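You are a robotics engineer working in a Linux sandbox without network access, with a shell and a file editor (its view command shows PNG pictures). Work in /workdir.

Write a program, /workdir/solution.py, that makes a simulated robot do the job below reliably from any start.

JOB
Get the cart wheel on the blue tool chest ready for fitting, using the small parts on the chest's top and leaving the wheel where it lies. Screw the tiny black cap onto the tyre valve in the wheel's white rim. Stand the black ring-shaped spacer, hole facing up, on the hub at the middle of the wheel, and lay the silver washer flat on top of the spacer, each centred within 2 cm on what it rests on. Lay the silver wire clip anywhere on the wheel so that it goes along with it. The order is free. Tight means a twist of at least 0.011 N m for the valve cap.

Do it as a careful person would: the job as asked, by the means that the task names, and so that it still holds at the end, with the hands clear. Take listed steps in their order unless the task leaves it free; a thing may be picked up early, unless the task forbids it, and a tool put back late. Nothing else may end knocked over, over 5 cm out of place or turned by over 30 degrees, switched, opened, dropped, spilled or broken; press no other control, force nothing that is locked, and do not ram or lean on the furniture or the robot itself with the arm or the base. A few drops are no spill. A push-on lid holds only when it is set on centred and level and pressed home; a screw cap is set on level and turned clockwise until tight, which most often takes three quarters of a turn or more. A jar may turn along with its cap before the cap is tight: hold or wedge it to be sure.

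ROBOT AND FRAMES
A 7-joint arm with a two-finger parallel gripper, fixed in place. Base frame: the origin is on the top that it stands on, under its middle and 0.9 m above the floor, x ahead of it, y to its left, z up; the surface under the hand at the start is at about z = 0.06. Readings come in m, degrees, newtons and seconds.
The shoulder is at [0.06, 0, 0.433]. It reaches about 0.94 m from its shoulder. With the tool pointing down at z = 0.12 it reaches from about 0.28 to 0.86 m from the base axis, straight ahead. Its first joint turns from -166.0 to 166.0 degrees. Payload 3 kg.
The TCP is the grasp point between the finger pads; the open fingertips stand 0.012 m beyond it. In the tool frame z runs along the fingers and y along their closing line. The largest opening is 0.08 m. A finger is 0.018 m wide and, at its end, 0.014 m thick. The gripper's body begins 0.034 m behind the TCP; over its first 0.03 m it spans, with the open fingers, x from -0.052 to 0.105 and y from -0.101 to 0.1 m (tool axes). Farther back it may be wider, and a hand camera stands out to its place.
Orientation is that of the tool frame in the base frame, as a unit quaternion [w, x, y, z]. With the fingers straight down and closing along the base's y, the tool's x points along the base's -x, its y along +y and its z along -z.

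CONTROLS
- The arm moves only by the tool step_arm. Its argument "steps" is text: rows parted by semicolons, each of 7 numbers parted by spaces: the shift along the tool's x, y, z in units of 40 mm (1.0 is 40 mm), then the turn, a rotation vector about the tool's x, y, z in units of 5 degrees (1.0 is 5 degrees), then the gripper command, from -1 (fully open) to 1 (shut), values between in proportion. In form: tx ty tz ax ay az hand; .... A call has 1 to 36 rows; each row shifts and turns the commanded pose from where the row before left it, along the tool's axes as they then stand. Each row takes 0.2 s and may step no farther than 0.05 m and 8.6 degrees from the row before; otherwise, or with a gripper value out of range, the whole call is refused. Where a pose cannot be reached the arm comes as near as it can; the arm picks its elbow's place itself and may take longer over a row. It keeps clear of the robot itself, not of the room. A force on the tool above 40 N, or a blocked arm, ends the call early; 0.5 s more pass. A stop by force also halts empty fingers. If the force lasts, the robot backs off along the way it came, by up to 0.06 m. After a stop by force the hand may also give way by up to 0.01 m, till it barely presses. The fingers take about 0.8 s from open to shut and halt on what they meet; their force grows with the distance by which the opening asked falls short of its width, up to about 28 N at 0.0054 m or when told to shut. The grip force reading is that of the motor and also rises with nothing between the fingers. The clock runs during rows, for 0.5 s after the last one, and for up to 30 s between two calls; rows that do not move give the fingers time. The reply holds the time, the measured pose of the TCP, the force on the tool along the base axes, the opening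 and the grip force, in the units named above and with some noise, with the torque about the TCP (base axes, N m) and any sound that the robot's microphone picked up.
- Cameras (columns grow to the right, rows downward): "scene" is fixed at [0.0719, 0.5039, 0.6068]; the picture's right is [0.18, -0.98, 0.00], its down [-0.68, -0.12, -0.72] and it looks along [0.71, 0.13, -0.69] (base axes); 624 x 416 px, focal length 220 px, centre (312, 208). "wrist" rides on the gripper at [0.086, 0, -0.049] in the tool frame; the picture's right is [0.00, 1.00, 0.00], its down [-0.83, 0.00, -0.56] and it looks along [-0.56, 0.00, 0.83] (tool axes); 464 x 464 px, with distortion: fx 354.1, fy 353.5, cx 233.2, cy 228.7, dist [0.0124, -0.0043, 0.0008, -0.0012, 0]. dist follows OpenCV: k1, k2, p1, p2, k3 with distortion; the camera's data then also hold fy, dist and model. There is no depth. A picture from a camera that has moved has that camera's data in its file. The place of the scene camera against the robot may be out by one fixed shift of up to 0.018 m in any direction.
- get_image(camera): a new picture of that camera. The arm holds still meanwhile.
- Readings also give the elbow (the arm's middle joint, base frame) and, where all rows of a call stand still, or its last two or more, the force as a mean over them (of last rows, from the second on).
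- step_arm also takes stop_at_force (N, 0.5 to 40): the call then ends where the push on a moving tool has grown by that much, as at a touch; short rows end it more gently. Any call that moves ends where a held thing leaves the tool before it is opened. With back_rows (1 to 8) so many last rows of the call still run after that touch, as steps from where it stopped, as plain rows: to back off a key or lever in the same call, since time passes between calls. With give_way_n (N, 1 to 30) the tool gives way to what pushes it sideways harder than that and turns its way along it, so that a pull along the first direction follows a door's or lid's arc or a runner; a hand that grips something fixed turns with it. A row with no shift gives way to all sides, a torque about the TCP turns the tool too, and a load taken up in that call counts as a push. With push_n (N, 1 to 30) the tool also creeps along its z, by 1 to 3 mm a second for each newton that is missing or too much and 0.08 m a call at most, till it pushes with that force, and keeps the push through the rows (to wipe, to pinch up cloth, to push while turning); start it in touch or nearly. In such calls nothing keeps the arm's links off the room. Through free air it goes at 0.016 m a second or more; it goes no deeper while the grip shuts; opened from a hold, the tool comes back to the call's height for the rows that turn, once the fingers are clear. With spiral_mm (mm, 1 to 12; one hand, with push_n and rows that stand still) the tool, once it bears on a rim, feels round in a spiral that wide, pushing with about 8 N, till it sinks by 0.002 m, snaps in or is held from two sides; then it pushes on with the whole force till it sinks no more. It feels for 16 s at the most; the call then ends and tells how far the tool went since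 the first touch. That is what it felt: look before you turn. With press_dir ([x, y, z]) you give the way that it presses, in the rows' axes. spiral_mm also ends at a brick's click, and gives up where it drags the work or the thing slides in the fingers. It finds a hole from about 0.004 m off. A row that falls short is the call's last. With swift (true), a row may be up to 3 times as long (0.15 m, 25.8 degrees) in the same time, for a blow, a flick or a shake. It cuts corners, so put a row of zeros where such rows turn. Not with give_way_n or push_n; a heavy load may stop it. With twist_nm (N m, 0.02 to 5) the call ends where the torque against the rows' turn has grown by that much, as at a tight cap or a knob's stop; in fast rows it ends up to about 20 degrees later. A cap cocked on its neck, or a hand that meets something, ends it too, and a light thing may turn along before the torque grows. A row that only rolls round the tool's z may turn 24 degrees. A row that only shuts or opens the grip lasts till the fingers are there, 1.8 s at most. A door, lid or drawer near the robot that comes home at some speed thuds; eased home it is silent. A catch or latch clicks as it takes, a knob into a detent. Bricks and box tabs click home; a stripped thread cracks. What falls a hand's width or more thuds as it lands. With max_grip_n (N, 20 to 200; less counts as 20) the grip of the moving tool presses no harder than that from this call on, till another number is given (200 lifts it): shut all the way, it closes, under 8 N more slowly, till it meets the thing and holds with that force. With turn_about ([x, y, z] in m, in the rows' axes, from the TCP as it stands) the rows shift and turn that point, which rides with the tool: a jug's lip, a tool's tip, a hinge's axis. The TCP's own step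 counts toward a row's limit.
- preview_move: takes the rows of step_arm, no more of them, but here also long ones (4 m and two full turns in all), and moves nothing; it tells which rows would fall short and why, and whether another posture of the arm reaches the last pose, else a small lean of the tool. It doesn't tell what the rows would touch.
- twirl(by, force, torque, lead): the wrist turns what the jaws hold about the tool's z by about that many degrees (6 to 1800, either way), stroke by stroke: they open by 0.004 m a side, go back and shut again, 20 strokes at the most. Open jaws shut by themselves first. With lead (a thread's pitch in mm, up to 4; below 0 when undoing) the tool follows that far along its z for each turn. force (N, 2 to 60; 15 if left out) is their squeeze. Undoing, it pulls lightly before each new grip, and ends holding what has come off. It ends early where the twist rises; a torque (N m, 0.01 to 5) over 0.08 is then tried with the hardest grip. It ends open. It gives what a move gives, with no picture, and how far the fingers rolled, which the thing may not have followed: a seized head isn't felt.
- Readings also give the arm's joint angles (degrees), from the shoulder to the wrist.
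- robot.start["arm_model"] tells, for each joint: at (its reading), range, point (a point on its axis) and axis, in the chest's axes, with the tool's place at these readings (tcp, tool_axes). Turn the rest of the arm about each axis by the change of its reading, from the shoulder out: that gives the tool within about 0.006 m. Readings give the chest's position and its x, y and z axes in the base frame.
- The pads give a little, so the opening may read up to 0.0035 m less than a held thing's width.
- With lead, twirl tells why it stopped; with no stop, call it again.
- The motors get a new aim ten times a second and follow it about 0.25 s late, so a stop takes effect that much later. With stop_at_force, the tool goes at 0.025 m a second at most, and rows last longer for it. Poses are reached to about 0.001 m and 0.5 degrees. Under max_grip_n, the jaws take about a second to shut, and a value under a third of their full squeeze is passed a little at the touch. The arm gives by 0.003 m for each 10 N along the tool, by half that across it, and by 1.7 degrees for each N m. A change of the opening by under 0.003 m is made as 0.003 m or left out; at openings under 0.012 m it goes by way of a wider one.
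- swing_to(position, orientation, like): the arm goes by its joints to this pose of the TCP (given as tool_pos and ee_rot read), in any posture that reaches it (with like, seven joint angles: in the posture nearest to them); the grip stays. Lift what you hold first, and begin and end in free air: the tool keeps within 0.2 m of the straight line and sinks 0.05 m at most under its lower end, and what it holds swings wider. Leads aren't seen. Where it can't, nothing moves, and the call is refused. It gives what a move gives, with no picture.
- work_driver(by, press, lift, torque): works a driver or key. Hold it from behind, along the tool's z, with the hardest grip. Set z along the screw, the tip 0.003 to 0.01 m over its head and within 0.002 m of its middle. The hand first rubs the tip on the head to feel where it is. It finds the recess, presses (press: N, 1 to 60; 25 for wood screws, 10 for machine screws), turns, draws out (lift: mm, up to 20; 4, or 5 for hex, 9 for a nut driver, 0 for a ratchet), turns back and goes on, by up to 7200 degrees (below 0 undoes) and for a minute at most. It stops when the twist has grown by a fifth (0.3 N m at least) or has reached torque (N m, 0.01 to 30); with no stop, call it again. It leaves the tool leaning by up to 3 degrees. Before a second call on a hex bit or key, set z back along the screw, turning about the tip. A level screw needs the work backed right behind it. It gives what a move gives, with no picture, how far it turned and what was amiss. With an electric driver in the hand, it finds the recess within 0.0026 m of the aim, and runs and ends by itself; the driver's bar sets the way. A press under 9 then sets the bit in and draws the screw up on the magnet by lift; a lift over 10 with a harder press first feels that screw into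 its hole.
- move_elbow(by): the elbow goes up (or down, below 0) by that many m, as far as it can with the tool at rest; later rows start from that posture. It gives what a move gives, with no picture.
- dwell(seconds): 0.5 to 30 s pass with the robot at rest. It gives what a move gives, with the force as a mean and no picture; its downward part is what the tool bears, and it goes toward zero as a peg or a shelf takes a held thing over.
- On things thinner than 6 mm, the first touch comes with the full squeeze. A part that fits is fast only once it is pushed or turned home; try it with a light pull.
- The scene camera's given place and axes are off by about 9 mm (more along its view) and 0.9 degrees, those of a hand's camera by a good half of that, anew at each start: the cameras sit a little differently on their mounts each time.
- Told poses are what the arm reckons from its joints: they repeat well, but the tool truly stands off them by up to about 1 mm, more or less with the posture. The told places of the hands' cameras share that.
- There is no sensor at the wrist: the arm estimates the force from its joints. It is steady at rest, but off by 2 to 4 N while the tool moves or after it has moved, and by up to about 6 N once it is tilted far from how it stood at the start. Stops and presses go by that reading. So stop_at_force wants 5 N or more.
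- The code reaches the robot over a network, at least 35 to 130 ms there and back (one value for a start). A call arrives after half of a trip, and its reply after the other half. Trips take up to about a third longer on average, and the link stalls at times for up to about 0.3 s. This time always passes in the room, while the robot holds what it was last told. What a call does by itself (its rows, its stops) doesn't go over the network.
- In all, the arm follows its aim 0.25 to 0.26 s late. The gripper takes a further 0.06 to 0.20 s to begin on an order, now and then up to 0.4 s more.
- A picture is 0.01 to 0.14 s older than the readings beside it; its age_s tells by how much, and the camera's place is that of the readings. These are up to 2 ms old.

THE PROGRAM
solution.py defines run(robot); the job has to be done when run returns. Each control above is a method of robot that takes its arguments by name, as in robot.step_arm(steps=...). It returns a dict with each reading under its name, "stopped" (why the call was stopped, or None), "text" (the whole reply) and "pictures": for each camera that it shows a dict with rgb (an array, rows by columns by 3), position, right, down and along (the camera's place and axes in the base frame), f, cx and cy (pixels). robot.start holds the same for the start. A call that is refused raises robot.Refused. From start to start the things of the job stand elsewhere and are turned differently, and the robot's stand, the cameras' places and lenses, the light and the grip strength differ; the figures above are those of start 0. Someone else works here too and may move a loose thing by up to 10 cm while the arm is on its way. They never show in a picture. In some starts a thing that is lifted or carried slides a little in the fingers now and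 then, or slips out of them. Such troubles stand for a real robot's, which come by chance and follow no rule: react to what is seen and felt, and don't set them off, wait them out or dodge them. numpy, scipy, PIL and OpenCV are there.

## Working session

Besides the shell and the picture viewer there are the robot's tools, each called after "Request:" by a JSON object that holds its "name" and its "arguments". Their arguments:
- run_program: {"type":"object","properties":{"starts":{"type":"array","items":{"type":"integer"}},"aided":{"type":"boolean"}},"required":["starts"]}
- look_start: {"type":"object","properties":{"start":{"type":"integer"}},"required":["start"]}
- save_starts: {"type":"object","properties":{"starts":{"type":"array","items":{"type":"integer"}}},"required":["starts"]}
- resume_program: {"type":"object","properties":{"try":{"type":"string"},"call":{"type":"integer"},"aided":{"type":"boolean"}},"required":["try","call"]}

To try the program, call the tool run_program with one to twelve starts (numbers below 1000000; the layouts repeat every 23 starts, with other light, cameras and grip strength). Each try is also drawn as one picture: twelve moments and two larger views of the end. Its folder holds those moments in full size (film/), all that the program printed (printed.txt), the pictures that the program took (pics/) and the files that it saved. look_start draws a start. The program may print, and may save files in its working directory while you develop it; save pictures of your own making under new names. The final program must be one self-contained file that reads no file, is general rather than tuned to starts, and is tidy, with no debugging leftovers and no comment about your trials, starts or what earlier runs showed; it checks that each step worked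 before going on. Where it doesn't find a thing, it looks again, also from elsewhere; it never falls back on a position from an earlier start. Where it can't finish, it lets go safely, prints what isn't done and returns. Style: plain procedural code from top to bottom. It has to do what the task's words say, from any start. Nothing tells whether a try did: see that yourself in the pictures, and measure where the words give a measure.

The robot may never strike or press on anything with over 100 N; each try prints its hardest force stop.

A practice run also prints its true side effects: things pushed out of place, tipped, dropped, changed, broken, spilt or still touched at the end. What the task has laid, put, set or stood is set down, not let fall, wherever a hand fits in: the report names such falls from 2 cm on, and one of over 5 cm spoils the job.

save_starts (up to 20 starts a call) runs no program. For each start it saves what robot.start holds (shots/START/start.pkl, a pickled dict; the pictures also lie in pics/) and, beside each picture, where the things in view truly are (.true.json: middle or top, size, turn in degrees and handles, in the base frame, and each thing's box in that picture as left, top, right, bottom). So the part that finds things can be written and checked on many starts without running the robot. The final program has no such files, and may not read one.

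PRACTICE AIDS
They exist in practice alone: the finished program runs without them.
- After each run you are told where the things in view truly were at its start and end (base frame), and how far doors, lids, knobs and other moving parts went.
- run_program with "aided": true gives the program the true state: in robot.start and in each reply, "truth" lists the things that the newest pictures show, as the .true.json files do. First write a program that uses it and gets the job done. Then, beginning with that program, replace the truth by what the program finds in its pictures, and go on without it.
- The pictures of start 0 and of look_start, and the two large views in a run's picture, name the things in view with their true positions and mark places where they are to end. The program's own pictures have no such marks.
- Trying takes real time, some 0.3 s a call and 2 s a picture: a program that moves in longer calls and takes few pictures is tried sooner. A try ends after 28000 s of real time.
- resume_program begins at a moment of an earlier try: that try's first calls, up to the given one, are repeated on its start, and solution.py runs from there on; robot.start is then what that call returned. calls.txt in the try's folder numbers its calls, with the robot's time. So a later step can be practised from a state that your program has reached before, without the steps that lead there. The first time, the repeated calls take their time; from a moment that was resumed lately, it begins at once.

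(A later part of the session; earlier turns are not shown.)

```bash
cd /workdir && cat dev/p1_core.py dev/p2_wheel.py
```

```text
"""Get the cart wheel ready for fitting: valve cap, spacer, washer and wire clip.

Lengths are in metres and angles in degrees, in the base frame. A pose of the hand is
[x, y, z, yaw, tilt]: yaw is the heading that the hand camera looks toward, and tilt leans the
fingers toward that heading. The dict `s` holds all that is known while the robot works.

A part is a dict with its kind, the point on the ground under its middle (pos), the way it rests
(stance), the heading of its length (angle), how it was seen since it was last handled (seen) and,
for the cap, whether the hand has laid it on its side (laid).
"""
import contextlib
import functools
import itertools

import cv2
import numpy as np
from scipy.ndimage import gaussian_filter1d, maximum_filter1d
from scipy.optimize import least_squares
from scipy.spatial.transform import Rotation

# The robot.
SHOULDER = np.array([0.06, 0.0, 0.433])
ARM_LENGTH = 0.7194                     # shoulder to wrist centre, stretched
WRIST_BACK, WRIST_ASIDE = 0.207, 0.088  # wrist centre, from the TCP
FOREARM_R = 0.074
TURNS = (-110, 205)                     # yaws that the last joint allows, from the arm's heading
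LEAN_OUT = ((0.3, 0.8), (7, 54))        # distances, and how far the fingers can lean outward there
TIP, PAD = 0.0125, 0.009                # fingertips beyond the TCP; half a finger's width
FINGER = ((TIP, 0.0, 0.014), (-0.010, 0.0, 0.016), (-0.016, 0.003, 0.022),   # z, inner y, outer y
          (-0.022, 0.006, 0.028), (-0.028, 0.009, 0.034), (-0.034, 0.012, 0.040))
CAMERA_AT = np.array([0.086, 0.0, -0.049])
CAMERA_ALONG = np.array([-0.562, 0.0, 0.827])

# The chest and the wheel; heights are above the chest's top.
NOMINAL_TOP = 0.06
MAT_HALF, LIP_W, LIP_H = np.array([0.332, 0.221]), 0.008, 0.010
CLEAR_H = 0.15                          # with the TCP this high the hand clears everything
HOVER = 0.10                            # height of the last look before a grasp
TYRE_R, TYRE_H, CREST_R = 0.166, 0.085, 0.12
RIM_R, RIM_H = 0.0823, 0.0732
HUB_H, BORE_R = 0.082, 0.0087
VALVE_OFFSET, VALVE_H, VALVE_R = 0.052, 0.0725, 0.006
WHEEL_SHAPE = 0.001 * np.array([        # radius and height, from the hub over the dish to the tread
    (16.3, 82), (16.4, 47), (75, 47), (78, 72), (90, 76.8), (100, 81.7), (110, 85), (135, 85),
    (141, 81.5), (151, 74), (159, 68), (166, 55), (166.1, 0)]).T

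# The small parts.
RADIUS = {'cap': 0.00475, 'spacer': 0.012, 'washer': 0.015, 'clip': 0.0065}   # clip: half its waist
HEIGHT = {'cap': 0.012, 'spacer': 0.022, 'washer': 0.002, 'clip': 0.0026}
FLAT = ('washer', 'clip')               # these are silver; the others are black
HOLE_R = 0.0084                         # of the spacer and of the washer
CLIP_WIRE = 0.001 * np.array([          # from the middle of its waist
    (-21.3, -5.3), (17.0, -5.1), (23.4, -3.1), (26.2, 2.4), (23.3, 7.9), (16.7, 7.9), (9.4, -0.2),
    (7.5, -0.2), (5.0, 2.8), (-1.8, 5.3), (-12.0, 4.4), (-19.8, 9.2)])

# Tilts to try for a grasp, and the room to ask for: play at each finger, margin round the hand, and its cost.
TILTS = (*range(-48, -30, 6), *range(-30, 33, 2))
ROOMS = ((0.006, 0.007, 0), (0.005, 0.004, 10), (0.003, 0.002, 25), (0.0025, 0.0, 60))
# The hand's tilts at the grip and at the release that tip a part over; the last two only lay a standing one down.
SWINGS = ((-48, 28), (30, -48), (-42, 28), (28, -42), (-36, 28), (28, -36), (-26, 26), (26, -26))
# The camera's turn and tilt for looking the chest over, and the places to look at in the chest's axes.
SURVEYS = (((180, -25), [(0.12, -0.1), (0.24, -0.1), (0.24, 0.1), (0.12, 0.1)]),
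           ((90, -5), [(x, y) for y in (-0.12, 0.12) for x in (0.24, 0.08, -0.08, -0.24)]),
           ((0, -5), [(x, y) for y in (0.12, -0.12) for x in (-0.24, -0.08, 0.08, 0.24)]),
           ((-90, -5), [(x, y) for y in (-0.12, 0.12) for x in (0.24, 0.08, -0.08, -0.24)]))

UP = np.array([0.0, 0.0, 1.0])
RISE = np.array([0.0, 0.0, 1.0, 0.0, 0.0])


class Failed(Exception):
    """A step could not be carried out."""


class Lost(Failed):
    """A part is out of sight or out of reach, so that trying again is of little use."""


# ---------------------------------------------------------------- moving

def heading(angle):
    return np.array([np.cos(np.radians(angle)), np.sin(np.radians(angle)), 0.0])


def bearing(vector):
    return np.degrees(np.arctan2(vector[1], vector[0]))


def azimuth(point):
    return bearing(point[:2] - SHOULDER[:2])


def gap(a, b):
    """Level distance between points."""
    return np.linalg.norm(a[..., :2] - b[..., :2], axis=-1)


def at_height(point, z):
    """A point or a pose, moved to this height."""
    return np.r_[point[:2], z, point[3:]]


def attitude(yaw, tilt):
    """The tool's axes, as columns."""
    (cy, ct), (sy, st) = np.cos(np.radians([yaw, tilt])), np.sin(np.radians([yaw, tilt]))
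    return np.array([[-cy * ct, -sy, cy * st], [-sy * ct, cy, sy * st], [-st, 0.0, -ct]])


def on_hand(pose, points):
    """Where points that are given in the tool's axes lie at this pose."""
    return pose[:3] + points @ attitude(*pose[3:]).T


def pose_for(tool_point, point, yaw, tilt):
    """The pose that brings a point of the tool to a point in the room."""
    return np.r_[point - attitude(yaw, tilt) @ tool_point, yaw, tilt]


def tool_frame(s):
    w, x, y, z = s['reading']['ee_rot']
    return np.array(s['reading']['tool_pos']), Rotation.from_quat([x, y, z, w]).as_matrix()


def hand_pose(s):
    """The present pose, its yaw unwrapped the way that the last joint is wound."""
    pos, axes = tool_frame(s)
    wound = azimuth(pos) - s['reading']['joint angles'][6]
    yaw = wound + (bearing(axes[:, 1]) - 90.0 - wound + 180.0) % 360.0 - 180.0
    return np.r_[pos, yaw, np.degrees(np.arctan2(axes[:, 2] @ heading(yaw), -axes[2, 2]))]


def command(s, name, **arguments):
    s['reading'] = getattr(s['robot'], name)(**arguments)
    return s['reading']


def send_rows(s, rows, **options):
    hand = np.clip(1.0 - s['opening'] / 0.04, -1.0, 1.0)
    steps = '; '.join(' '.join('%.5f' % v for v in [*row, hand]) for row in rows)
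    return command(s, 'step_arm', steps=steps, **options)


def move(s, *poses, step=0.04, **options):
    """Go through these poses in straight lines. Returns why the move was stopped, or None."""
    pos, axes = s['aim'] or tool_frame(s)
    last, rows = np.r_[pos, hand_pose(s)[3:]], []
    for pose in poses:
        count = np.ceil(max(np.linalg.norm((pose - last)[:3]) / step, np.linalg.norm((pose - last)[3:]) / 7.5, 1))
        for last in np.linspace(last, pose, int(count) + 1)[1:]:
            after = attitude(*last[3:])
            turn = Rotation.from_matrix(axes.T @ after).as_rotvec(degrees=True)
            rows.append([*(axes.T @ (last[:3] - pos) / 0.04), *(turn / 5.0)])
            pos, axes = last[:3], after
    for first in range(0, len(rows), 36):
        reading = send_rows(s, rows[first:first + 36], **options)
        stopped = reading['stopped'] or next((key for key in reading if key.startswith('out of reach')), None)
        if stopped:
            s['aim'] = None
            return stopped
    # The rows add up on the commanded pose, which is tracked and kept near the measured one.
    reached, reached_axes = tool_frame(s)
    lag = Rotation.from_matrix(axes.T @ reached_axes).as_rotvec()
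    s['aim'] = (pos + 0.3 * (reached - pos), axes @ Rotation.from_rotvec(0.3 * lag).as_matrix())
    return None


def go(s, *poses, **options):
    """A move that has to arrive."""
    stopped = move(s, *poses, **options)
    if stopped:
        raise Failed('a move was ' + stopped.split(';')[0])


def set_opening(s, opening, **options):
    s['opening'] = opening
    send_rows(s, [[0.0] * 6], **options)


def wrist_centre(pose):
    along = attitude(*pose[3:])[:, 2]
    back = pose[:3] - WRIST_BACK * along - SHOULDER
    aside = back - (back @ along) * along
    return SHOULDER + back - WRIST_ASIDE * aside / np.linalg.norm(aside)


def reach_left(pose):
    """How much farther the arm could stretch with the hand in this pose."""
    return ARM_LENGTH - np.linalg.norm(wrist_centre(pose) - SHOULDER)


def within_reach(pose, spare):
    """The pose, drawn toward the robot till the arm has this much reach to spare."""
    for _ in range(60):
        if reach_left(pose) < spare:
            pose = pose - 0.005 * np.r_[heading(azimuth(pose)), 0.0, 0.0]
    return pose


def straighten(s):
    """Swing the arm into its plain posture, the elbow in the upright plane through shoulder and hand."""
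    here = hand_pose(s)
    move(s, at_height(here, max(here[2], s['top'] + CLEAR_H + 0.06)))
    if hand_pose(s)[2] < s['top'] + CLEAR_H:
        raise Failed('the hand is stuck')
    away, distance = azimuth(here), np.clip(gap(here, SHOULDER), 0.4, 0.55)
    turn = np.clip(here[3] - away, -90, 180)
    x, y, z, w = Rotation.from_matrix(attitude(away + turn, 0.0)).as_quat()
    command(s, 'swing_to', position=list(at_height(SHOULDER + distance * heading(away), s['top'] + 0.24)),
            orientation=[w, x, y, z], like=[away, 14, 0, 117, 0, 49, -turn])
    s['aim'] = None


def travel(s, pose):
    """Go to a pose through free air: up, across and down, turning well within reach."""
    if gap(hand_pose(s), pose) < 0.015 and np.linalg.norm((pose - hand_pose(s))[3:]) < 6:
        return go(s, pose)
    if abs(s['reading']['joint angles'][2]) > 35:
        straighten(s)
    start, end = (at_height(p, max(p[2], s['top'] + CLEAR_H)) for p in (hand_pose(s), pose))
    count = int(np.linalg.norm((end - start)[3:]) / 21) + 2
    return go(s, start, *(within_reach(p, 0.01) for p in np.linspace(start, end, count)[1:-1]), end, pose)


# ---------------------------------------------------------------- cameras

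def make_view(picture, mount=np.zeros(6)):
    """A picture freed of lens distortion; 'tone' is its log brightness, NaN where nothing is seen."""
    lens = np.array([[picture['f'], 0.0, picture['cx']],
                     [0.0, picture.get('fy', picture['f']), picture['cy']], [0.0, 0.0, 1.0]])
    maps = cv2.initUndistortRectifyMap(lens, np.array(picture.get('dist', np.zeros(5)), float), None, lens,
                                       picture['rgb'].shape[1::-1], cv2.CV_32FC1)
    rgb = cv2.remap(picture['rgb'], *maps, cv2.INTER_CUBIC, borderMode=cv2.BORDER_REPLICATE).astype(np.float32)
    view = {'rgb': rgb, 'tone': np.log(cv2.GaussianBlur(rgb.mean(axis=2), (0, 0), 0.7) + 10), 'lens': lens,
            'told_origin': np.array(picture['position'], float),
            'told_axes': np.column_stack([picture[k] for k in ('right', 'down', 'along')])}
    return remount(view, mount)


def remount(view, mount):
    """The view with the camera's mounting error (a shift and a turn) applied."""
    return dict(view, origin=view['told_origin'] + view['told_axes'] @ mount[:3],
                axes=view['told_axes'] @ Rotation.from_rotvec(mount[3:]).as_matrix())


def blank(view, points):
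    """The view without the convex solid that these points span."""
    ahead = points[(points - view['origin']) @ view['axes'][:, 2] > 0.015]
    if len(ahead) < 3:
        return view
    outline = cv2.convexHull(project(view, ahead).round().astype(np.int32))
    return dict(view, tone=cv2.fillConvexPoly(view['tone'].copy(), outline, np.nan))


def look(s):
    """A view from the hand camera, without the fingers."""
    view = make_view(s['robot'].get_image(camera='wrist')['pictures']['wrist'], s['mount'])
    half = s['reading']['gripper_width'] / 2
    for side in (-1, 1):
        for ends in zip(FINGER, FINGER[1:]):
            corners = [(x, side * (half + y), z + 0.0015) for z, inner, outer in ends
                       for y in (inner - 0.001, outer + 0.002) for x in (-0.012, 0.012)]
            view = blank(view, on_hand(hand_pose(s), np.array(corners)))
    return view


def look_at(s, point, turn, tilt, distance):
    """A view of a point; `turn` is the yaw counted from the heading of the arm."""
    pose = pose_for(CAMERA_AT + distance * CAMERA_ALONG, point, azimuth(point) + turn, tilt)
    travel(s, within_reach(pose, 0.015))
    return look(s)


def project(view, points):
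    rays = (points - view['origin']).astype(np.float32) @ (view['axes'] @ view['lens'].T).astype(np.float32)
    return rays[..., :2] / np.maximum(rays[..., 2:], 1e-4)


def on_level(view, pixels, z):
    """Where the rays through these pixels meet the level plane at height z."""
    rays = np.column_stack([pixels, np.ones(len(pixels))]) @ (view['axes'] @ np.linalg.inv(view['lens'])).T
    return view['origin'] + rays * ((z - view['origin'][2]) / rays[:, 2])[:, None]


def sample(image, pixels):
    """The image's values at these pixels, NaN outside it."""
    table = np.clip(pixels, -9, 9999).astype(np.float32).reshape(-1, pixels.shape[-2], 2)
    return cv2.remap(image, table, None, cv2.INTER_LINEAR, borderValue=np.nan).reshape(pixels.shape[:-1])


def tone_at(view, points):
    return sample(view['tone'], project(view, points))


def level_grid(centre, half, cell):
    ticks = cell * np.arange(-round(half / cell), round(half / cell) + 1)
    x, y = np.meshgrid(centre[0] + ticks, centre[1] + ticks)
    return np.stack([x, y, np.full_like(x, centre[2])], axis=-1)


def arc(radius, z, angles):
    angles = np.radians(angles)
    return np.column_stack([radius * np.cos(angles), radius * np.sin(angles), z + 0 * angles])


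def ring(centre, radius, count):
    return centre + arc(radius, 0.0, np.arange(count) * 360 / count)


def circle_edge(view, centre, radius, sign, span, count):
    """Pixels of the edge found within `span` pixels of a level circle's image.

    sign is 1 where the picture gets brighter outward and -1 where it gets darker.
    """
    guess = project(view, ring(centre, radius, count))
    normal = (np.roll(guess, -1, axis=0) - np.roll(guess, 1, axis=0))[:, ::-1] * [1, -1]
    normal /= np.linalg.norm(normal, axis=1, keepdims=True) + 1e-9
    normal *= np.sign(np.sum((guess - guess.mean(axis=0)) * normal))
    offsets = np.arange(-span - 2, span + 2.1, 0.25)
    profile = np.exp(sample(view['tone'], guess[:, None] + offsets[:, None] * normal[:, None]))
    slope = np.nan_to_num(4 * sign * gaussian_filter1d(profile, 2, axis=1, order=1, mode='nearest')[:, 8:-8])
    best = np.clip(slope.argmax(axis=1), 1, slope.shape[1] - 2)
    before, peak, after = (slope[np.arange(count), best + k] for k in (-1, 0, 1))
    fine = 0.125 * (after - before) / np.maximum(2 * peak - before - after, 1e-6)
    found = guess + (offsets[8:-8][best] + np.clip(fine, -0.25, 0.25))[:, None] * normal
    return found[(peak >= np.maximum(before, after)) & (before * after > 0) & (peak > max(1.5, np.median(peak) / 4))]


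def fit_circle(view, centre, radius, sign, spans, count=96):
    """Fit a level circle to an edge; returns its centre, its radius and the share of its edge that fits."""
    for span in spans:
        edge = circle_edge(view, centre, radius, sign, span, count)
        if len(edge) < count / 4:
            return centre, radius, 0.0
        points = on_level(view, edge, centre[2])[:, :2]
        fit = least_squares(lambda c: np.linalg.norm(points - c[:2], axis=1) - c[2], [*centre[:2], radius],
                            loss='cauchy', f_scale=0.0002 * span, x_scale=0.001)
        centre, radius = at_height(fit.x, centre[2]), fit.x[2]
    return centre, radius, np.sum(np.abs(fit.fun) < 0.001) / count


def contrasts(view, pattern, places, softness):
    """How well each pair of a pattern holds at these places, from -1 to 1.

    A pattern is two arrays of points: those of the first should look lighter than their partners.
    """
    light, dark = (tone_at(view, places + points) for points in pattern)
    return np.nan_to_num(np.tanh((light - dark) / softness))


def best_shift(view, pattern, centre, half, cell, softness=0.25):
    """Slide a pattern over a level square; returns the best place and its score."""
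    places = level_grid(centre, half, cell).reshape(-1, 1, 3)
    score = contrasts(view, pattern, places, softness).mean(axis=1)
    weight = np.clip(score - score.max() + 0.04 * abs(score.max()) + 1e-6, 0.0, None)
    weight *= np.linalg.norm(places[:, 0] - places[score.argmax(), 0], axis=1) < 3.1 * cell
    return at_height(weight @ places[:, 0] / weight.sum(), centre[2]), float(score.max())

# ---------------------------------------------------------------- the wheel

def rim_candidates(view, top):
    """Places within reach where a white disc lies in a black ring: (contrast, centre), best first."""
    cell = 0.004
    grid = level_grid([0.2, 0.0, top + RIM_H + 0.005], 0.8, cell)
    image = cv2.GaussianBlur(tone_at(view, grid), (5, 5), 1.2)
    steps = []
    for angle in range(0, 360, 22):
        shifted = [np.roll(image, -np.round(r / cell * heading(angle)[1::-1]).astype(int), (0, 1))
                   for r in (0.035, 0.066, 0.100, 0.125)]
        steps.append((shifted[0] + shifted[1]) / 2 - np.maximum(shifted[2], shifted[3]))
    steps = np.sort(np.nan_to_num(steps), axis=0)
    score = cv2.GaussianBlur(steps[2:9].mean(axis=0), (0, 0), 1.0)
    distance = gap(grid, SHOULDER)
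    peaks = (score == cv2.dilate(score, np.ones((31, 31), np.uint8))) & (score > 0.25)
    peaks &= (distance > 0.25) & (distance < 0.75)
    found = [(float(c), at_height(p, top + RIM_H)) for c, p in zip(score[peaks], grid[peaks])]
    return sorted(found, key=lambda item: -item[0])


def fit_rim(view, guess):
    """The rim's centre in a view that shows most of it, and how much nearer to it the camera is than it seems."""
    near = [c for _, c in rim_candidates(view, guess[2] - RIM_H) if gap(c, guess) < 0.2]
    if not near:
        return None, 0.0
    radii = RIM_R * np.linspace(0.8, 1.2, 9)
    edges = [[ring(np.zeros(3), radius + aside, 48) for aside in (-0.005, 0.005)] for radius in radii]
    fits = [best_shift(view, edge, near[0], 0.04, 0.003) for edge in edges]
    best = np.argmax([score for _, score in fits])
    centre, radius, share = fit_circle(view, fits[best][0], radii[best], -1, (16, 8, 4))
    return (centre, np.linalg.norm(view['origin'] - centre) * (1 - RIM_R / radius)) if share > 0.5 else (None, 0.0)


def find_wheel(s):
    """Bring the hand camera over the wheel; returns what fit_rim tells from there.

    While the wheel is not seen, the hand turns round where it stood at first, out of the scene camera's way.
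    """
    start = s['robot'].start
    views, tried = [make_view(picture) for picture in start['pictures'].values()], []
    post = at_height(np.array(start['tool_pos']), 0.42)
    for turn in (0, -60, 60, 120, 180, None):
        found = [item for view in views for item in rim_candidates(view, NOMINAL_TOP)
                 if all(gap(item[1], place) > 0.1 for place in tried)]
        contrast, place = max(found, key=lambda item: item[0], default=(0.0, None))
        if contrast > (0.4 if turn is None and not tried else 0.7):
            tried.append(place)
            for side in (0, 0, 90):
                centre, nearer = fit_rim(look_at(s, place, side, -25, 0.27), place)
                if centre is not None and gap(centre, place) < 0.06:
                    return centre, nearer
                place = place if centre is None else centre
        if turn is not None:
            travel(s, np.r_[post, azimuth(post) + turn, 5])
            views += [make_view(s['robot'].get_image(camera='scene')['pictures']['scene']), look(s)]
    raise Failed('the wheel was not found')


def adjust_mount(views, mount, centre):
    """Refine the camera's mounting error and the rim's centre on several views of the wheel."""
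    unknown = np.r_[mount, centre]
    circles = ((RIM_R, 0.0, -1, 120), (BORE_R, HUB_H - RIM_H, 1, 36))
    for span in (80, 50, 25, 12, 5, 3):
        edges = [(view, radius, rise, circle_edge(remount(view, unknown[:6]), unknown[6:] + rise * UP,
                                                  radius, sign, span, count))
                 for view in views for radius, rise, sign, count in circles[:1 if span > 12 else 2]]

        def misfit(u):
            return np.concatenate([u[:6] * [0.05, 0.05, 0.05, 0.02, 0.02, 0.02]] + [
                np.linalg.norm(on_level(remount(view, u[:6]), edge, u[8] + rise)[:, :2] - u[6:8], axis=1) - radius
                for view, radius, rise, edge in edges if len(edge)])
        fit = least_squares(misfit, unknown, loss='cauchy', f_scale=0.0001 * span, x_scale=0.001)
        unknown = fit.x
    return unknown[:6], unknown[6:], np.sum(np.abs(fit.fun) < 0.0007) / (156 * len(views))


def valve_bearing(views, wheel):
    """The direction from the hub to the valve's black stem, and how clearly it stands out."""
    angles = np.arange(0, 360, 0.25)
    darkness = []
    for view in views:
        feet = ring(wheel, VALVE_OFFSET, len(angles))
        aside = np.cross(feet - view['origin'], UP)
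        aside /= np.linalg.norm(aside, axis=1, keepdims=True)
        stem = feet[:, None] + np.array([0.056, 0.058, 0.060, 0.062])[:, None] * UP
        levels = [tone_at(view, stem + offset * aside[:, None]).mean(axis=1)
                  for offset in (-0.0060, -0.0028, 0.0, 0.0028, 0.0060)]
        contrast = np.minimum(levels[0], levels[4]) - np.max(levels[1:4], axis=0)
        darkness.append(np.nan_to_num(contrast).clip(0))
    score = gaussian_filter1d(np.mean(darkness, axis=0), 4, mode='wrap')
    return angles[score.argmax()], score.max()


def valve_tip(s):
    return s['wheel'] + VALVE_OFFSET * heading(s['valve_angle']) + VALVE_H * UP


def measure_wheel(s):
    """Find the wheel and its valve, and calibrate the hand camera on it."""
    for _ in range(3):
        centre, nearer = find_wheel(s)
        views = [look_at(s, centre, *pose) for pose in ((0, -34, 0.22), (-60, 0, 0.19), (0, 0, 0.18),
                                                        (90, 0, 0.19), (180, 0, 0.18), (180, -15, 0.25))]
        mount, centre, share = adjust_mount(views, s['mount'] + nearer * np.eye(6)[2], centre)
        wheel = centre - RIM_H * UP
        angle, contrast = valve_bearing([remount(view, mount) for view in views], wheel)
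        if share > 0.6 and contrast > 0.3:
            s.update(mount=mount, wheel=wheel, top=wheel[2], valve_angle=angle, before=None)
            return [remount(view, mount) for view in views]
    raise Failed('the wheel could not be measured')


# ---------------------------------------------------------------- the chest

def blue_ridges(view, grid, cell):
    """How much bluer than its surroundings each point of the grid is."""
    blue = np.log((view['rgb'][..., 2] + 12) / (view['rgb'][..., 0] + 12))
    image = sample(cv2.GaussianBlur(blue, (0, 0), 0.8), project(view, grid))
    seen = np.isfinite(tone_at(view, grid))
    size = 2 * int(0.02 / cell) + 1
    ridge = cv2.morphologyEx(np.where(seen, image, 9.0), cv2.MORPH_TOPHAT, np.ones((size, size), np.uint8))
    return np.clip(ridge - 0.08, 0.0, 0.3) * seen, seen


def lip_points(chest, count=160):
    """Points along the middle of the chest's lip; chest is (x, y, heading)."""
    along = np.linspace(-1, 1, count // 4)
    one = np.ones_like(along)
    square = np.vstack([np.c_[along, one], np.c_[along, -one], np.c_[one, along], np.c_[-one, along]])
    axes = np.array([heading(chest[2]), heading(chest[2] + 90)])[:, :2]
    return chest[:2] + square * (MAT_HALF + LIP_W / 2) @ axes


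def on_chest(chest, points):
    """Points in the chest's own axes."""
    axes = np.array([heading(chest[2]), heading(chest[2] + 90)])[:, :2]
    return (np.asarray(points)[..., :2] - chest[:2]) @ axes.T


def inside_lip(chest, points):
    """How far inside the lip the points lie."""
    return np.min(MAT_HALF - np.abs(on_chest(chest, points)), axis=-1)


def fit_chest(s, views, guess=None):
    """Fit the rectangle of the blue lip around the wheel; returns its x, y and heading."""
    cell, half = (0.005 if guess is None else 0.002), 0.75
    grid = level_grid(s['wheel'] + 0.7 * LIP_H * UP, half, cell)
    maps = [blue_ridges(view, grid, cell) for view in views]
    ridge = sum(m[0] for m in maps) / np.maximum(sum(m[1].astype(np.float32) for m in maps), 1)
    if guess is None:
        stages = [(0.012, (0.27, 0.15), 0.01, 90, 3), (0.006, (0.02, 0.02), 0.004, 3, 1)]
        guess = np.r_[s['wheel'][:2], 0.0]
    else:
        stages = [(0.006, (0.048, 0.048), 0.006, 4, 1), (0.003, (0.006, 0.006), 0.001, 1, 0.2)]
    for blur, spans, step, swing, swing_step in stages:
        smooth = cv2.GaussianBlur(ridge, (0, 0), blur / cell)
        shifts = np.stack(np.meshgrid(*[np.arange(-d, d + step / 2, step) for d in spans]), -1).reshape(-1, 2)
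        options = []
        for angle in guess[2] + np.arange(-swing, swing + swing_step / 2, swing_step):
            centres = guess[:2] + shifts @ np.array([heading(angle), heading(angle + 90)])[:, :2]
            points = centres[:, None] + lip_points(np.array([0.0, 0.0, angle]))
            support = np.nan_to_num(sample(smooth, (points - grid[0, 0, :2]) / cell)).mean(axis=1)
            options.append((support.max(), np.r_[centres[support.argmax()], angle]))
        guess = max(options, key=lambda option: option[0])[1]
    if on_chest(guess, s['wheel'])[0] > 0:
        guess[2] += 180.0
    return guess
```

```bash
cd /workdir && cat dev/p3_parts.py
```

```text
# ---------------------------------------------------------------- upright parts on the mat

# A part's greatest thickness and its spread, in cells of the grid over the mat, and how many spots to try for it.
SPOT = {'cap': (13, 2, 8), 'spacer': (27, 5, 6), 'washer': (9, 8, 4), 'clip': (5, 8, 3)}
SEARCH = {'cap': 0.012, 'spacer': 0.024, 'washer': 0.018, 'clip': 0.03}     # from a spot to a part's middle
LEAST_SCORE = {'cap': 0.52, 'spacer': 0.55, 'washer': 0.6, 'clip': 0.5}


def clip_wire(angle, flip, count=40):
    """Points along the clip's wire and the level normals there."""
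    lengths = np.r_[0, np.cumsum(np.linalg.norm(np.diff(CLIP_WIRE, axis=0), axis=1))]
    along = np.linspace(0.001, lengths[-1] - 0.001, count)
    wire = np.column_stack([np.interp(along, lengths, CLIP_WIRE[:, k]) for k in (0, 1)]) * [1, flip]
    wire = wire @ np.array([heading(angle), heading(angle + 90)])
    normal = np.cross(np.gradient(wire, axis=0), UP)
    return wire, normal / np.linalg.norm(normal, axis=1, keepdims=True)


def outline(part):
    """Level discs that cover a part: their centres and their radius."""
    if part['kind'] == 'clip':
        return part['pos'] + clip_wire(part['angle'], part['flip'], 20)[0], 0.002
    return part['pos'][None], np.hypot(RADIUS[part['kind']], HEIGHT[part['kind']] / 2 * (part['stance'] == 'lying'))


def stature(part):
    return 2 * RADIUS[part['kind']] if part['stance'] == 'lying' else HEIGHT[part['kind']]


def middle(part):
    return part['pos'] + stature(part) / 2 * UP


def part_pattern(view, part, blur):
    """Light and dark points on either side of a part's edges, `blur` metres from them."""
    kind = part['kind']
    radius, height = RADIUS[kind], HEIGHT[kind]
    sight = view['origin'] - part['pos']
    around = np.arange(0, 360, 15)
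    hole = (arc(HOLE_R + blur, height, around), arc(HOLE_R - blur, height, around))
    if kind == 'clip':
        wire, normal = clip_wire(part['angle'], part['flip'])
        wire = wire + height / 2 * UP
        pairs = [(wire, wire + side * (height / 2 + 1.3 * blur) * normal) for side in (-1, 1)]
    elif kind == 'washer':
        pairs = [hole, (arc(radius - blur, height, around), arc(radius + blur, height / 2, around))]
    else:
        # A black cylinder: its side is darker than both its top and the ground.
        near, far = bearing(sight) + np.linspace(-70, 70, 9), bearing(sight) + np.linspace(90, 270, 6)
        levels, flanks = np.repeat(np.linspace(0.05, 0.7, 5) * height, 2), bearing(sight) + np.tile([-90, 90], 5)
        flat = radius if kind == 'spacer' else radius - 0.00075
        pairs = [(arc(flat - blur, height, near), arc(radius + blur, height - 2 * (radius - flat), near))]
        if kind == 'spacer':
            pairs += [hole, (arc(radius + 0.008, 0.0, near), arc(HOLE_R - 1.5 * blur, height, near + 180))]
        else:
            pairs += [(arc(flat - blur, height, far), arc(flat + blur, height, far))]
        if kind == 'cap' or np.hypot(*sight[:2]) > 0.3 * sight[2]:
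            pairs += [(arc(radius + blur, levels, flanks), arc(radius - blur, levels, flanks)),
                      (arc(radius + 1.3 * blur, 0.0, near), arc(radius - 1.3 * blur, 0.0, near))]
    return tuple(np.vstack(points) for points in zip(*pairs))


def match_part(view, kind, place, half):
    """The best fit of a kind of part within `half` metres of a place on a level surface."""
    pixel = np.linalg.norm(view['origin'] - place) / view['lens'][0, 0]
    blur = max(1.6 * pixel, 0.0007)
    soft = dict(view, tone=cv2.GaussianBlur(view['tone'], (0, 0), max(0.0008 / pixel, 0.3)))
    part = {'kind': kind, 'pos': place, 'stance': 'upright', 'angle': 0.0, 'flip': 1}
    stages = [(soft, max(blur, 0.0015), half, 0.0015, range(0, 360, 9)),
              (view, blur, 0.0024, 0.0006, range(-6, 7, 3)), (view, blur, 0.0008, 0.0002, range(-2, 3))]
    for seen, offset, span, cell, turns in stages:
        trials = [part]
        if kind == 'clip':
            flips = (-1, 1) if seen is soft else (part['flip'],)
            trials = [dict(part, angle=part['angle'] + turn, flip=flip) for turn in turns for flip in flips]
        fits = [best_shift(seen, part_pattern(view, trial, offset), part['pos'], span, cell, 0.6) for trial in trials]
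        best = np.argmax([score for _, score in fits])
        part = dict(trials[best], pos=fits[best][0])
    held = np.sort(contrasts(view, part_pattern(view, part, blur), part['pos'], 0.25))
    score = held[:len(held) // 2].mean() if kind in FLAT else held.mean()
    if kind == 'cap':
        eye, turns = bearing(view['origin'] - place), np.linspace(-165, 165, 12)
        ground = arc(0.01, HEIGHT[kind] * (abs(turns) > 90), eye + turns)
        side = arc(RADIUS[kind], HEIGHT[kind] / 2, eye + turns / 4)
        score = min(score, np.percentile(contrasts(view, (ground, side), part['pos'], 0.15), 30))
    return dict(part, score=float(score), seen='from afar')


def peaks_on(grid, strength, least):
    """The places on a grid where a strength peaks above this least value, the strongest first."""
    peaks = (strength == cv2.dilate(strength, np.ones((15, 15), np.uint8))) & (strength > least)
    return grid[peaks][np.argsort(-strength[peaks])]


def spots(view, grid, kind):
    """The places on a level grid where something as small and as light or dark as this part shows."""
    width, spread, count = SPOT[kind]
    tone = tone_at(view, grid)
    seen = np.isfinite(tone)
    image = np.where(seen, tone if kind in FLAT else -tone, 9.0)
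    excess = cv2.morphologyEx(image, cv2.MORPH_TOPHAT, np.ones((width, width), np.uint8))
    strength = cv2.GaussianBlur(np.clip(excess - 0.1, 0.0, 0.5) * seen, (0, 0), spread)
    return peaks_on(grid, strength, 0.015)[:count]


def without_wheel(s, view):
    tyre = ((0.0, 0.135), (0.025, 0.168), (0.07, 0.168), (TYRE_H, 0.14))
    return blank(view, np.vstack([ring(s['wheel'] + z * UP, radius, 72) for z, radius in tyre]))


def without_parts(view, parts):
    for part in parts:
        centres, radius = outline(part)
        view = blank(view, np.vstack([ring(centre + z * UP, radius + 0.002, 16)
                                      for centre in centres for z in (0.0, stature(part))]))
    return view


def on_wheel(s, point):
    return point[2] > s['top'] + LIP_H


def mat_only(s, view):
    """The view with nothing left in it but the mat and what lies on it, and a grid over the mat."""
    view = without_wheel(s, view)
    rows, columns = np.indices(view['tone'].shape)
    for z in (0.0, LIP_H):
        ground = on_level(view, np.column_stack([columns.ravel(), rows.ravel()]), s['top'] + z)
        view['tone'] = np.where(inside_lip(s['chest'], ground).reshape(rows.shape) > 0.002, view['tone'], np.nan)
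    return view, level_grid(at_height(s['chest'], s['top']), 0.41, 0.0015)


def parts_on_mat(s, view, kinds):
    """The parts of these kinds that a view shows upright on the chest's mat."""
    view, grid = mat_only(s, view)
    found = {}
    for kind in (k for k in ('washer', 'spacer', 'clip', 'cap') if k in kinds):
        for place in spots(view, grid, kind):
            part = match_part(view, kind, place, SEARCH[kind])
            if part['score'] > found.get(kind, {'score': LEAST_SCORE[kind]})['score']:
                found[kind] = part
            if part['score'] > 0.9:
                break
        if kind in found:
            view = without_parts(view, [found[kind]])
    return found


# ---------------------------------------------------------------- parts that lie anyhow

def visible_edges(part, eye):
    """Points on the edges that a part shows to an eye, from its pos, and short stretches along them."""
    kind, centre = part['kind'], stature(part) / 2 * UP
    if kind == 'clip':
        wire, normal = clip_wire(part['angle'], part['flip'], 30)
        aside = normal * HEIGHT[kind] / 2
        return centre + np.vstack([wire - aside, wire + aside]), np.cross(np.vstack([aside, aside]), UP)
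    sight = eye - part['pos'] - centre
    axis = heading(part['angle']) if part['stance'] == 'lying' else UP
    end = axis * HEIGHT[kind] / 2 * (1 if axis @ sight > 0 else -1)
    side = np.cross(axis, sight) / (np.linalg.norm(np.cross(axis, sight)) + 1e-9)
    turns = np.radians(np.arange(7.5, 360, 15))[:, None]
    spokes = np.cos(turns) * side + np.sin(turns) * np.cross(side, axis)
    chords = np.cross(spokes, axis) * np.radians(15)
    edges = [(end + RADIUS[kind] * spokes, RADIUS[kind] * chords)]
    if kind != 'cap' and abs(axis @ sight) > 0.3 * np.linalg.norm(sight):
        edges.append((end + HOLE_R * spokes, HOLE_R * chords))
    facing = spokes @ sight > RADIUS[kind]
    if kind != 'washer' and facing.any():
        edges.append((RADIUS[kind] * spokes[facing] - end, RADIUS[kind] * chords[facing]))
        steps = np.linspace(-5 / 6, 5 / 6, 6)[:, None] * end
        edges += [(steps + way * RADIUS[kind] * side, np.tile(end / 3, (6, 1))) for way in (-1, 1)]
        if part['stance'] == 'lying':
            # The shine on its back runs along it.
            edges += [(steps + RADIUS[kind] * spoke, np.tile(end / 18, (6, 1))) for spoke in spokes[facing][1::2]]
    points, stretches = (np.vstack(column) for column in zip(*edges))
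    return centre + points, stretches


def grain(view):
    """The sharp edges in a view, as vectors at twice their angle, near 1 in length where they are clear."""
    level = np.sqrt(np.exp(view['tone']))
    slopes = np.dstack([cv2.Sobel(level, cv2.CV_32F, 0, 1), cv2.Sobel(level, cv2.CV_32F, 1, 0)])
    seen = np.isfinite(slopes).all(axis=2)
    slopes = np.nan_to_num(slopes)
    down, right = np.moveaxis(slopes - cv2.GaussianBlur(slopes, (0, 0), 3), 2, 0) * seen
    power = down ** 2 + right ** 2
    noise = 3 * np.median(power[seen]) if seen.any() else 1.0
    scale = power + noise + 0.1 * cv2.GaussianBlur(power, (0, 0), 6) + 1e-6
    return np.dstack([down ** 2 - right ** 2, -2 * down * right]) / scale[..., None]


def alignment(view, field, part, places):
    """How well a view's edges follow those of a part at these places, and the share of them that is in sight."""
    points, stretches = visible_edges(part, view['origin'])
    runs = (project(view, part['pos'] + points + stretches) - project(view, part['pos'] + points)) @ [1, 1j]
    length = np.abs(runs) + 1e-6
    wanted = runs ** 2 / length / length.sum()
    pixels = project(view, places[:, None] + points)
    seen = cv2.remap(field, pixels, None, cv2.INTER_LINEAR)
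    return (seen[..., 0] @ wanted.real + seen[..., 1] @ wanted.imag,
            np.isfinite(sample(view['tone'], pixels)) @ length / length.sum())


def stances(kind, place):
    """The ways that a part can rest at a place, the upright one first."""
    part = {'kind': kind, 'pos': place, 'stance': 'upright', 'angle': 0.0, 'flip': 1}
    if kind == 'clip':
        return [dict(part, angle=angle, flip=flip) for angle in range(0, 360, 10) for flip in (-1, 1)]
    return [part] + [dict(part, stance='lying', angle=angle) for angle in range(0, 180, 15) if kind != 'washer']


def match_edges(views, trials, half):
    """The one of these trial parts that best fits the edges in the views, moved by up to `half` metres."""
    fields = [grain(view) for view in views]
    pixels = [np.linalg.norm(view['origin'] - trials[0]['pos']) / view['lens'][0, 0] for view in views]
    for blur, span, cell, turn, keep in ((0.001, half, 0.0015, 5, 3), (0.0005, 0.0015, 0.0005, 2, 1),
                                         (0.0003, 0.0005, 0.00025, 0, 1)):
        soft = [cv2.GaussianBlur(field, (0, 0), max(blur / pixel, 0.5)) for field, pixel in zip(fields, pixels)]
        fits = []
        for trial in trials:
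            places = level_grid(trial['pos'], span, cell).reshape(-1, 3)
            total, sight = np.sum([alignment(view, field, trial, places) for view, field in zip(views, soft)], axis=0)
            score = total / np.maximum(sight, 1.5)
            fits.append(dict(trial, pos=places[score.argmax()], score=float(score.max())))
        fits = sorted(fits, key=lambda fit: -fit['score'])[:keep]
        trials = [dict(fit, angle=fit['angle'] + k * turn) for fit in fits for k in (-1, 0, 1)]
    return fits[0]


def hollow_on_top(views, cap):
    """Whether the middle of a standing cap's top is darker than its edge."""
    pattern = [ring(HEIGHT['cap'] * UP, radius, 16) for radius in (0.004, 0.0015)]
    held = np.concatenate([contrasts(view, pattern, cap['pos'], 0.3) for view in views])
    return held.sum() > 0.65 * np.count_nonzero(held)


def oddities(s, view, kind):
    """The places where a view shows something on the mat that is neither another part nor one straight edge."""
    view, grid = mat_only(s, view)
    field = cv2.GaussianBlur(grain(without_parts(view, s['parts'].values())), (0, 0), 1.5)
    pixels = project(view, grid + HEIGHT[kind] / 2 * UP)
    edges = np.nan_to_num(np.dstack([sample(layer, pixels) for layer in cv2.split(field)]))
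    size = np.linalg.norm(edges, axis=2)
    total, common = (cv2.GaussianBlur(image, (0, 0), SPOT[kind][1] + 1)
                     for image in (size ** 2, edges * size[..., None]))
    return peaks_on(grid, total - 0.8 * np.linalg.norm(common, axis=2), 0.045)[:3]


def changes(s):
    """The places on the wheel that look different now from when a step was last found done."""
    grid = level_grid(s['wheel'], 0.16, 0.001)
    grid[..., 2] += np.interp(gap(grid, s['wheel']), *WHEEL_SHAPE)
    kernel, total, count = np.ones((3, 3), np.uint8), 0.0, 0.0
    for views in zip(s['before'], s['views']):
        before, now = (tone_at(view, grid + 0.003 * UP) for view in views)
        seen = cv2.erode(np.isfinite(before + now).astype(np.float32), kernel)
        before, now = np.nan_to_num(before), np.nan_to_num(now)
        now = now - cv2.GaussianBlur((now - before) * seen, (0, 0), 12) / (cv2.GaussianBlur(seen, (0, 0), 12) + 1e-6)
        change = np.maximum(now - cv2.dilate(before, kernel), cv2.erode(before, kernel) - now)
        total, count = total + np.clip(change - 0.03, 0.0, 0.2) * seen, count + seen
    strength = cv2.GaussianBlur(total / np.maximum(count, 1.0) * (gap(grid, s['wheel']) < 0.145), (0, 0), 5)
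    print('changes', [(p - s['wheel'], strength[(grid == p).all(axis=2)]) for p in peaks_on(grid, strength, 0.002)[:4]])  # DEBUG
    return peaks_on(grid, strength, 0.008)[:2]


def brass_shows(s, views):
    """Whether the valve's tip is yellower than the rim, as it is without its cap."""
    excess = []
    for view in views:
        yellow = np.log((view['rgb'][..., 0] + 20) / (view['rgb'][..., 2] + 20))
        side = bearing(view['origin'] - valve_tip(s)) + np.tile([-40, 0, 40], 3)
        tip = valve_tip(s) + arc(0.0037, np.repeat([-0.0045, -0.003, -0.0015], 3), side)
        rim = ring(s['wheel'] + 0.045 * UP, 0.04, 24)
        excess.append(np.mean(sample(yellow, project(view, tip))) - np.median(sample(yellow, project(view, rim))))
    return not np.nanmedian(excess) < 0.3
```

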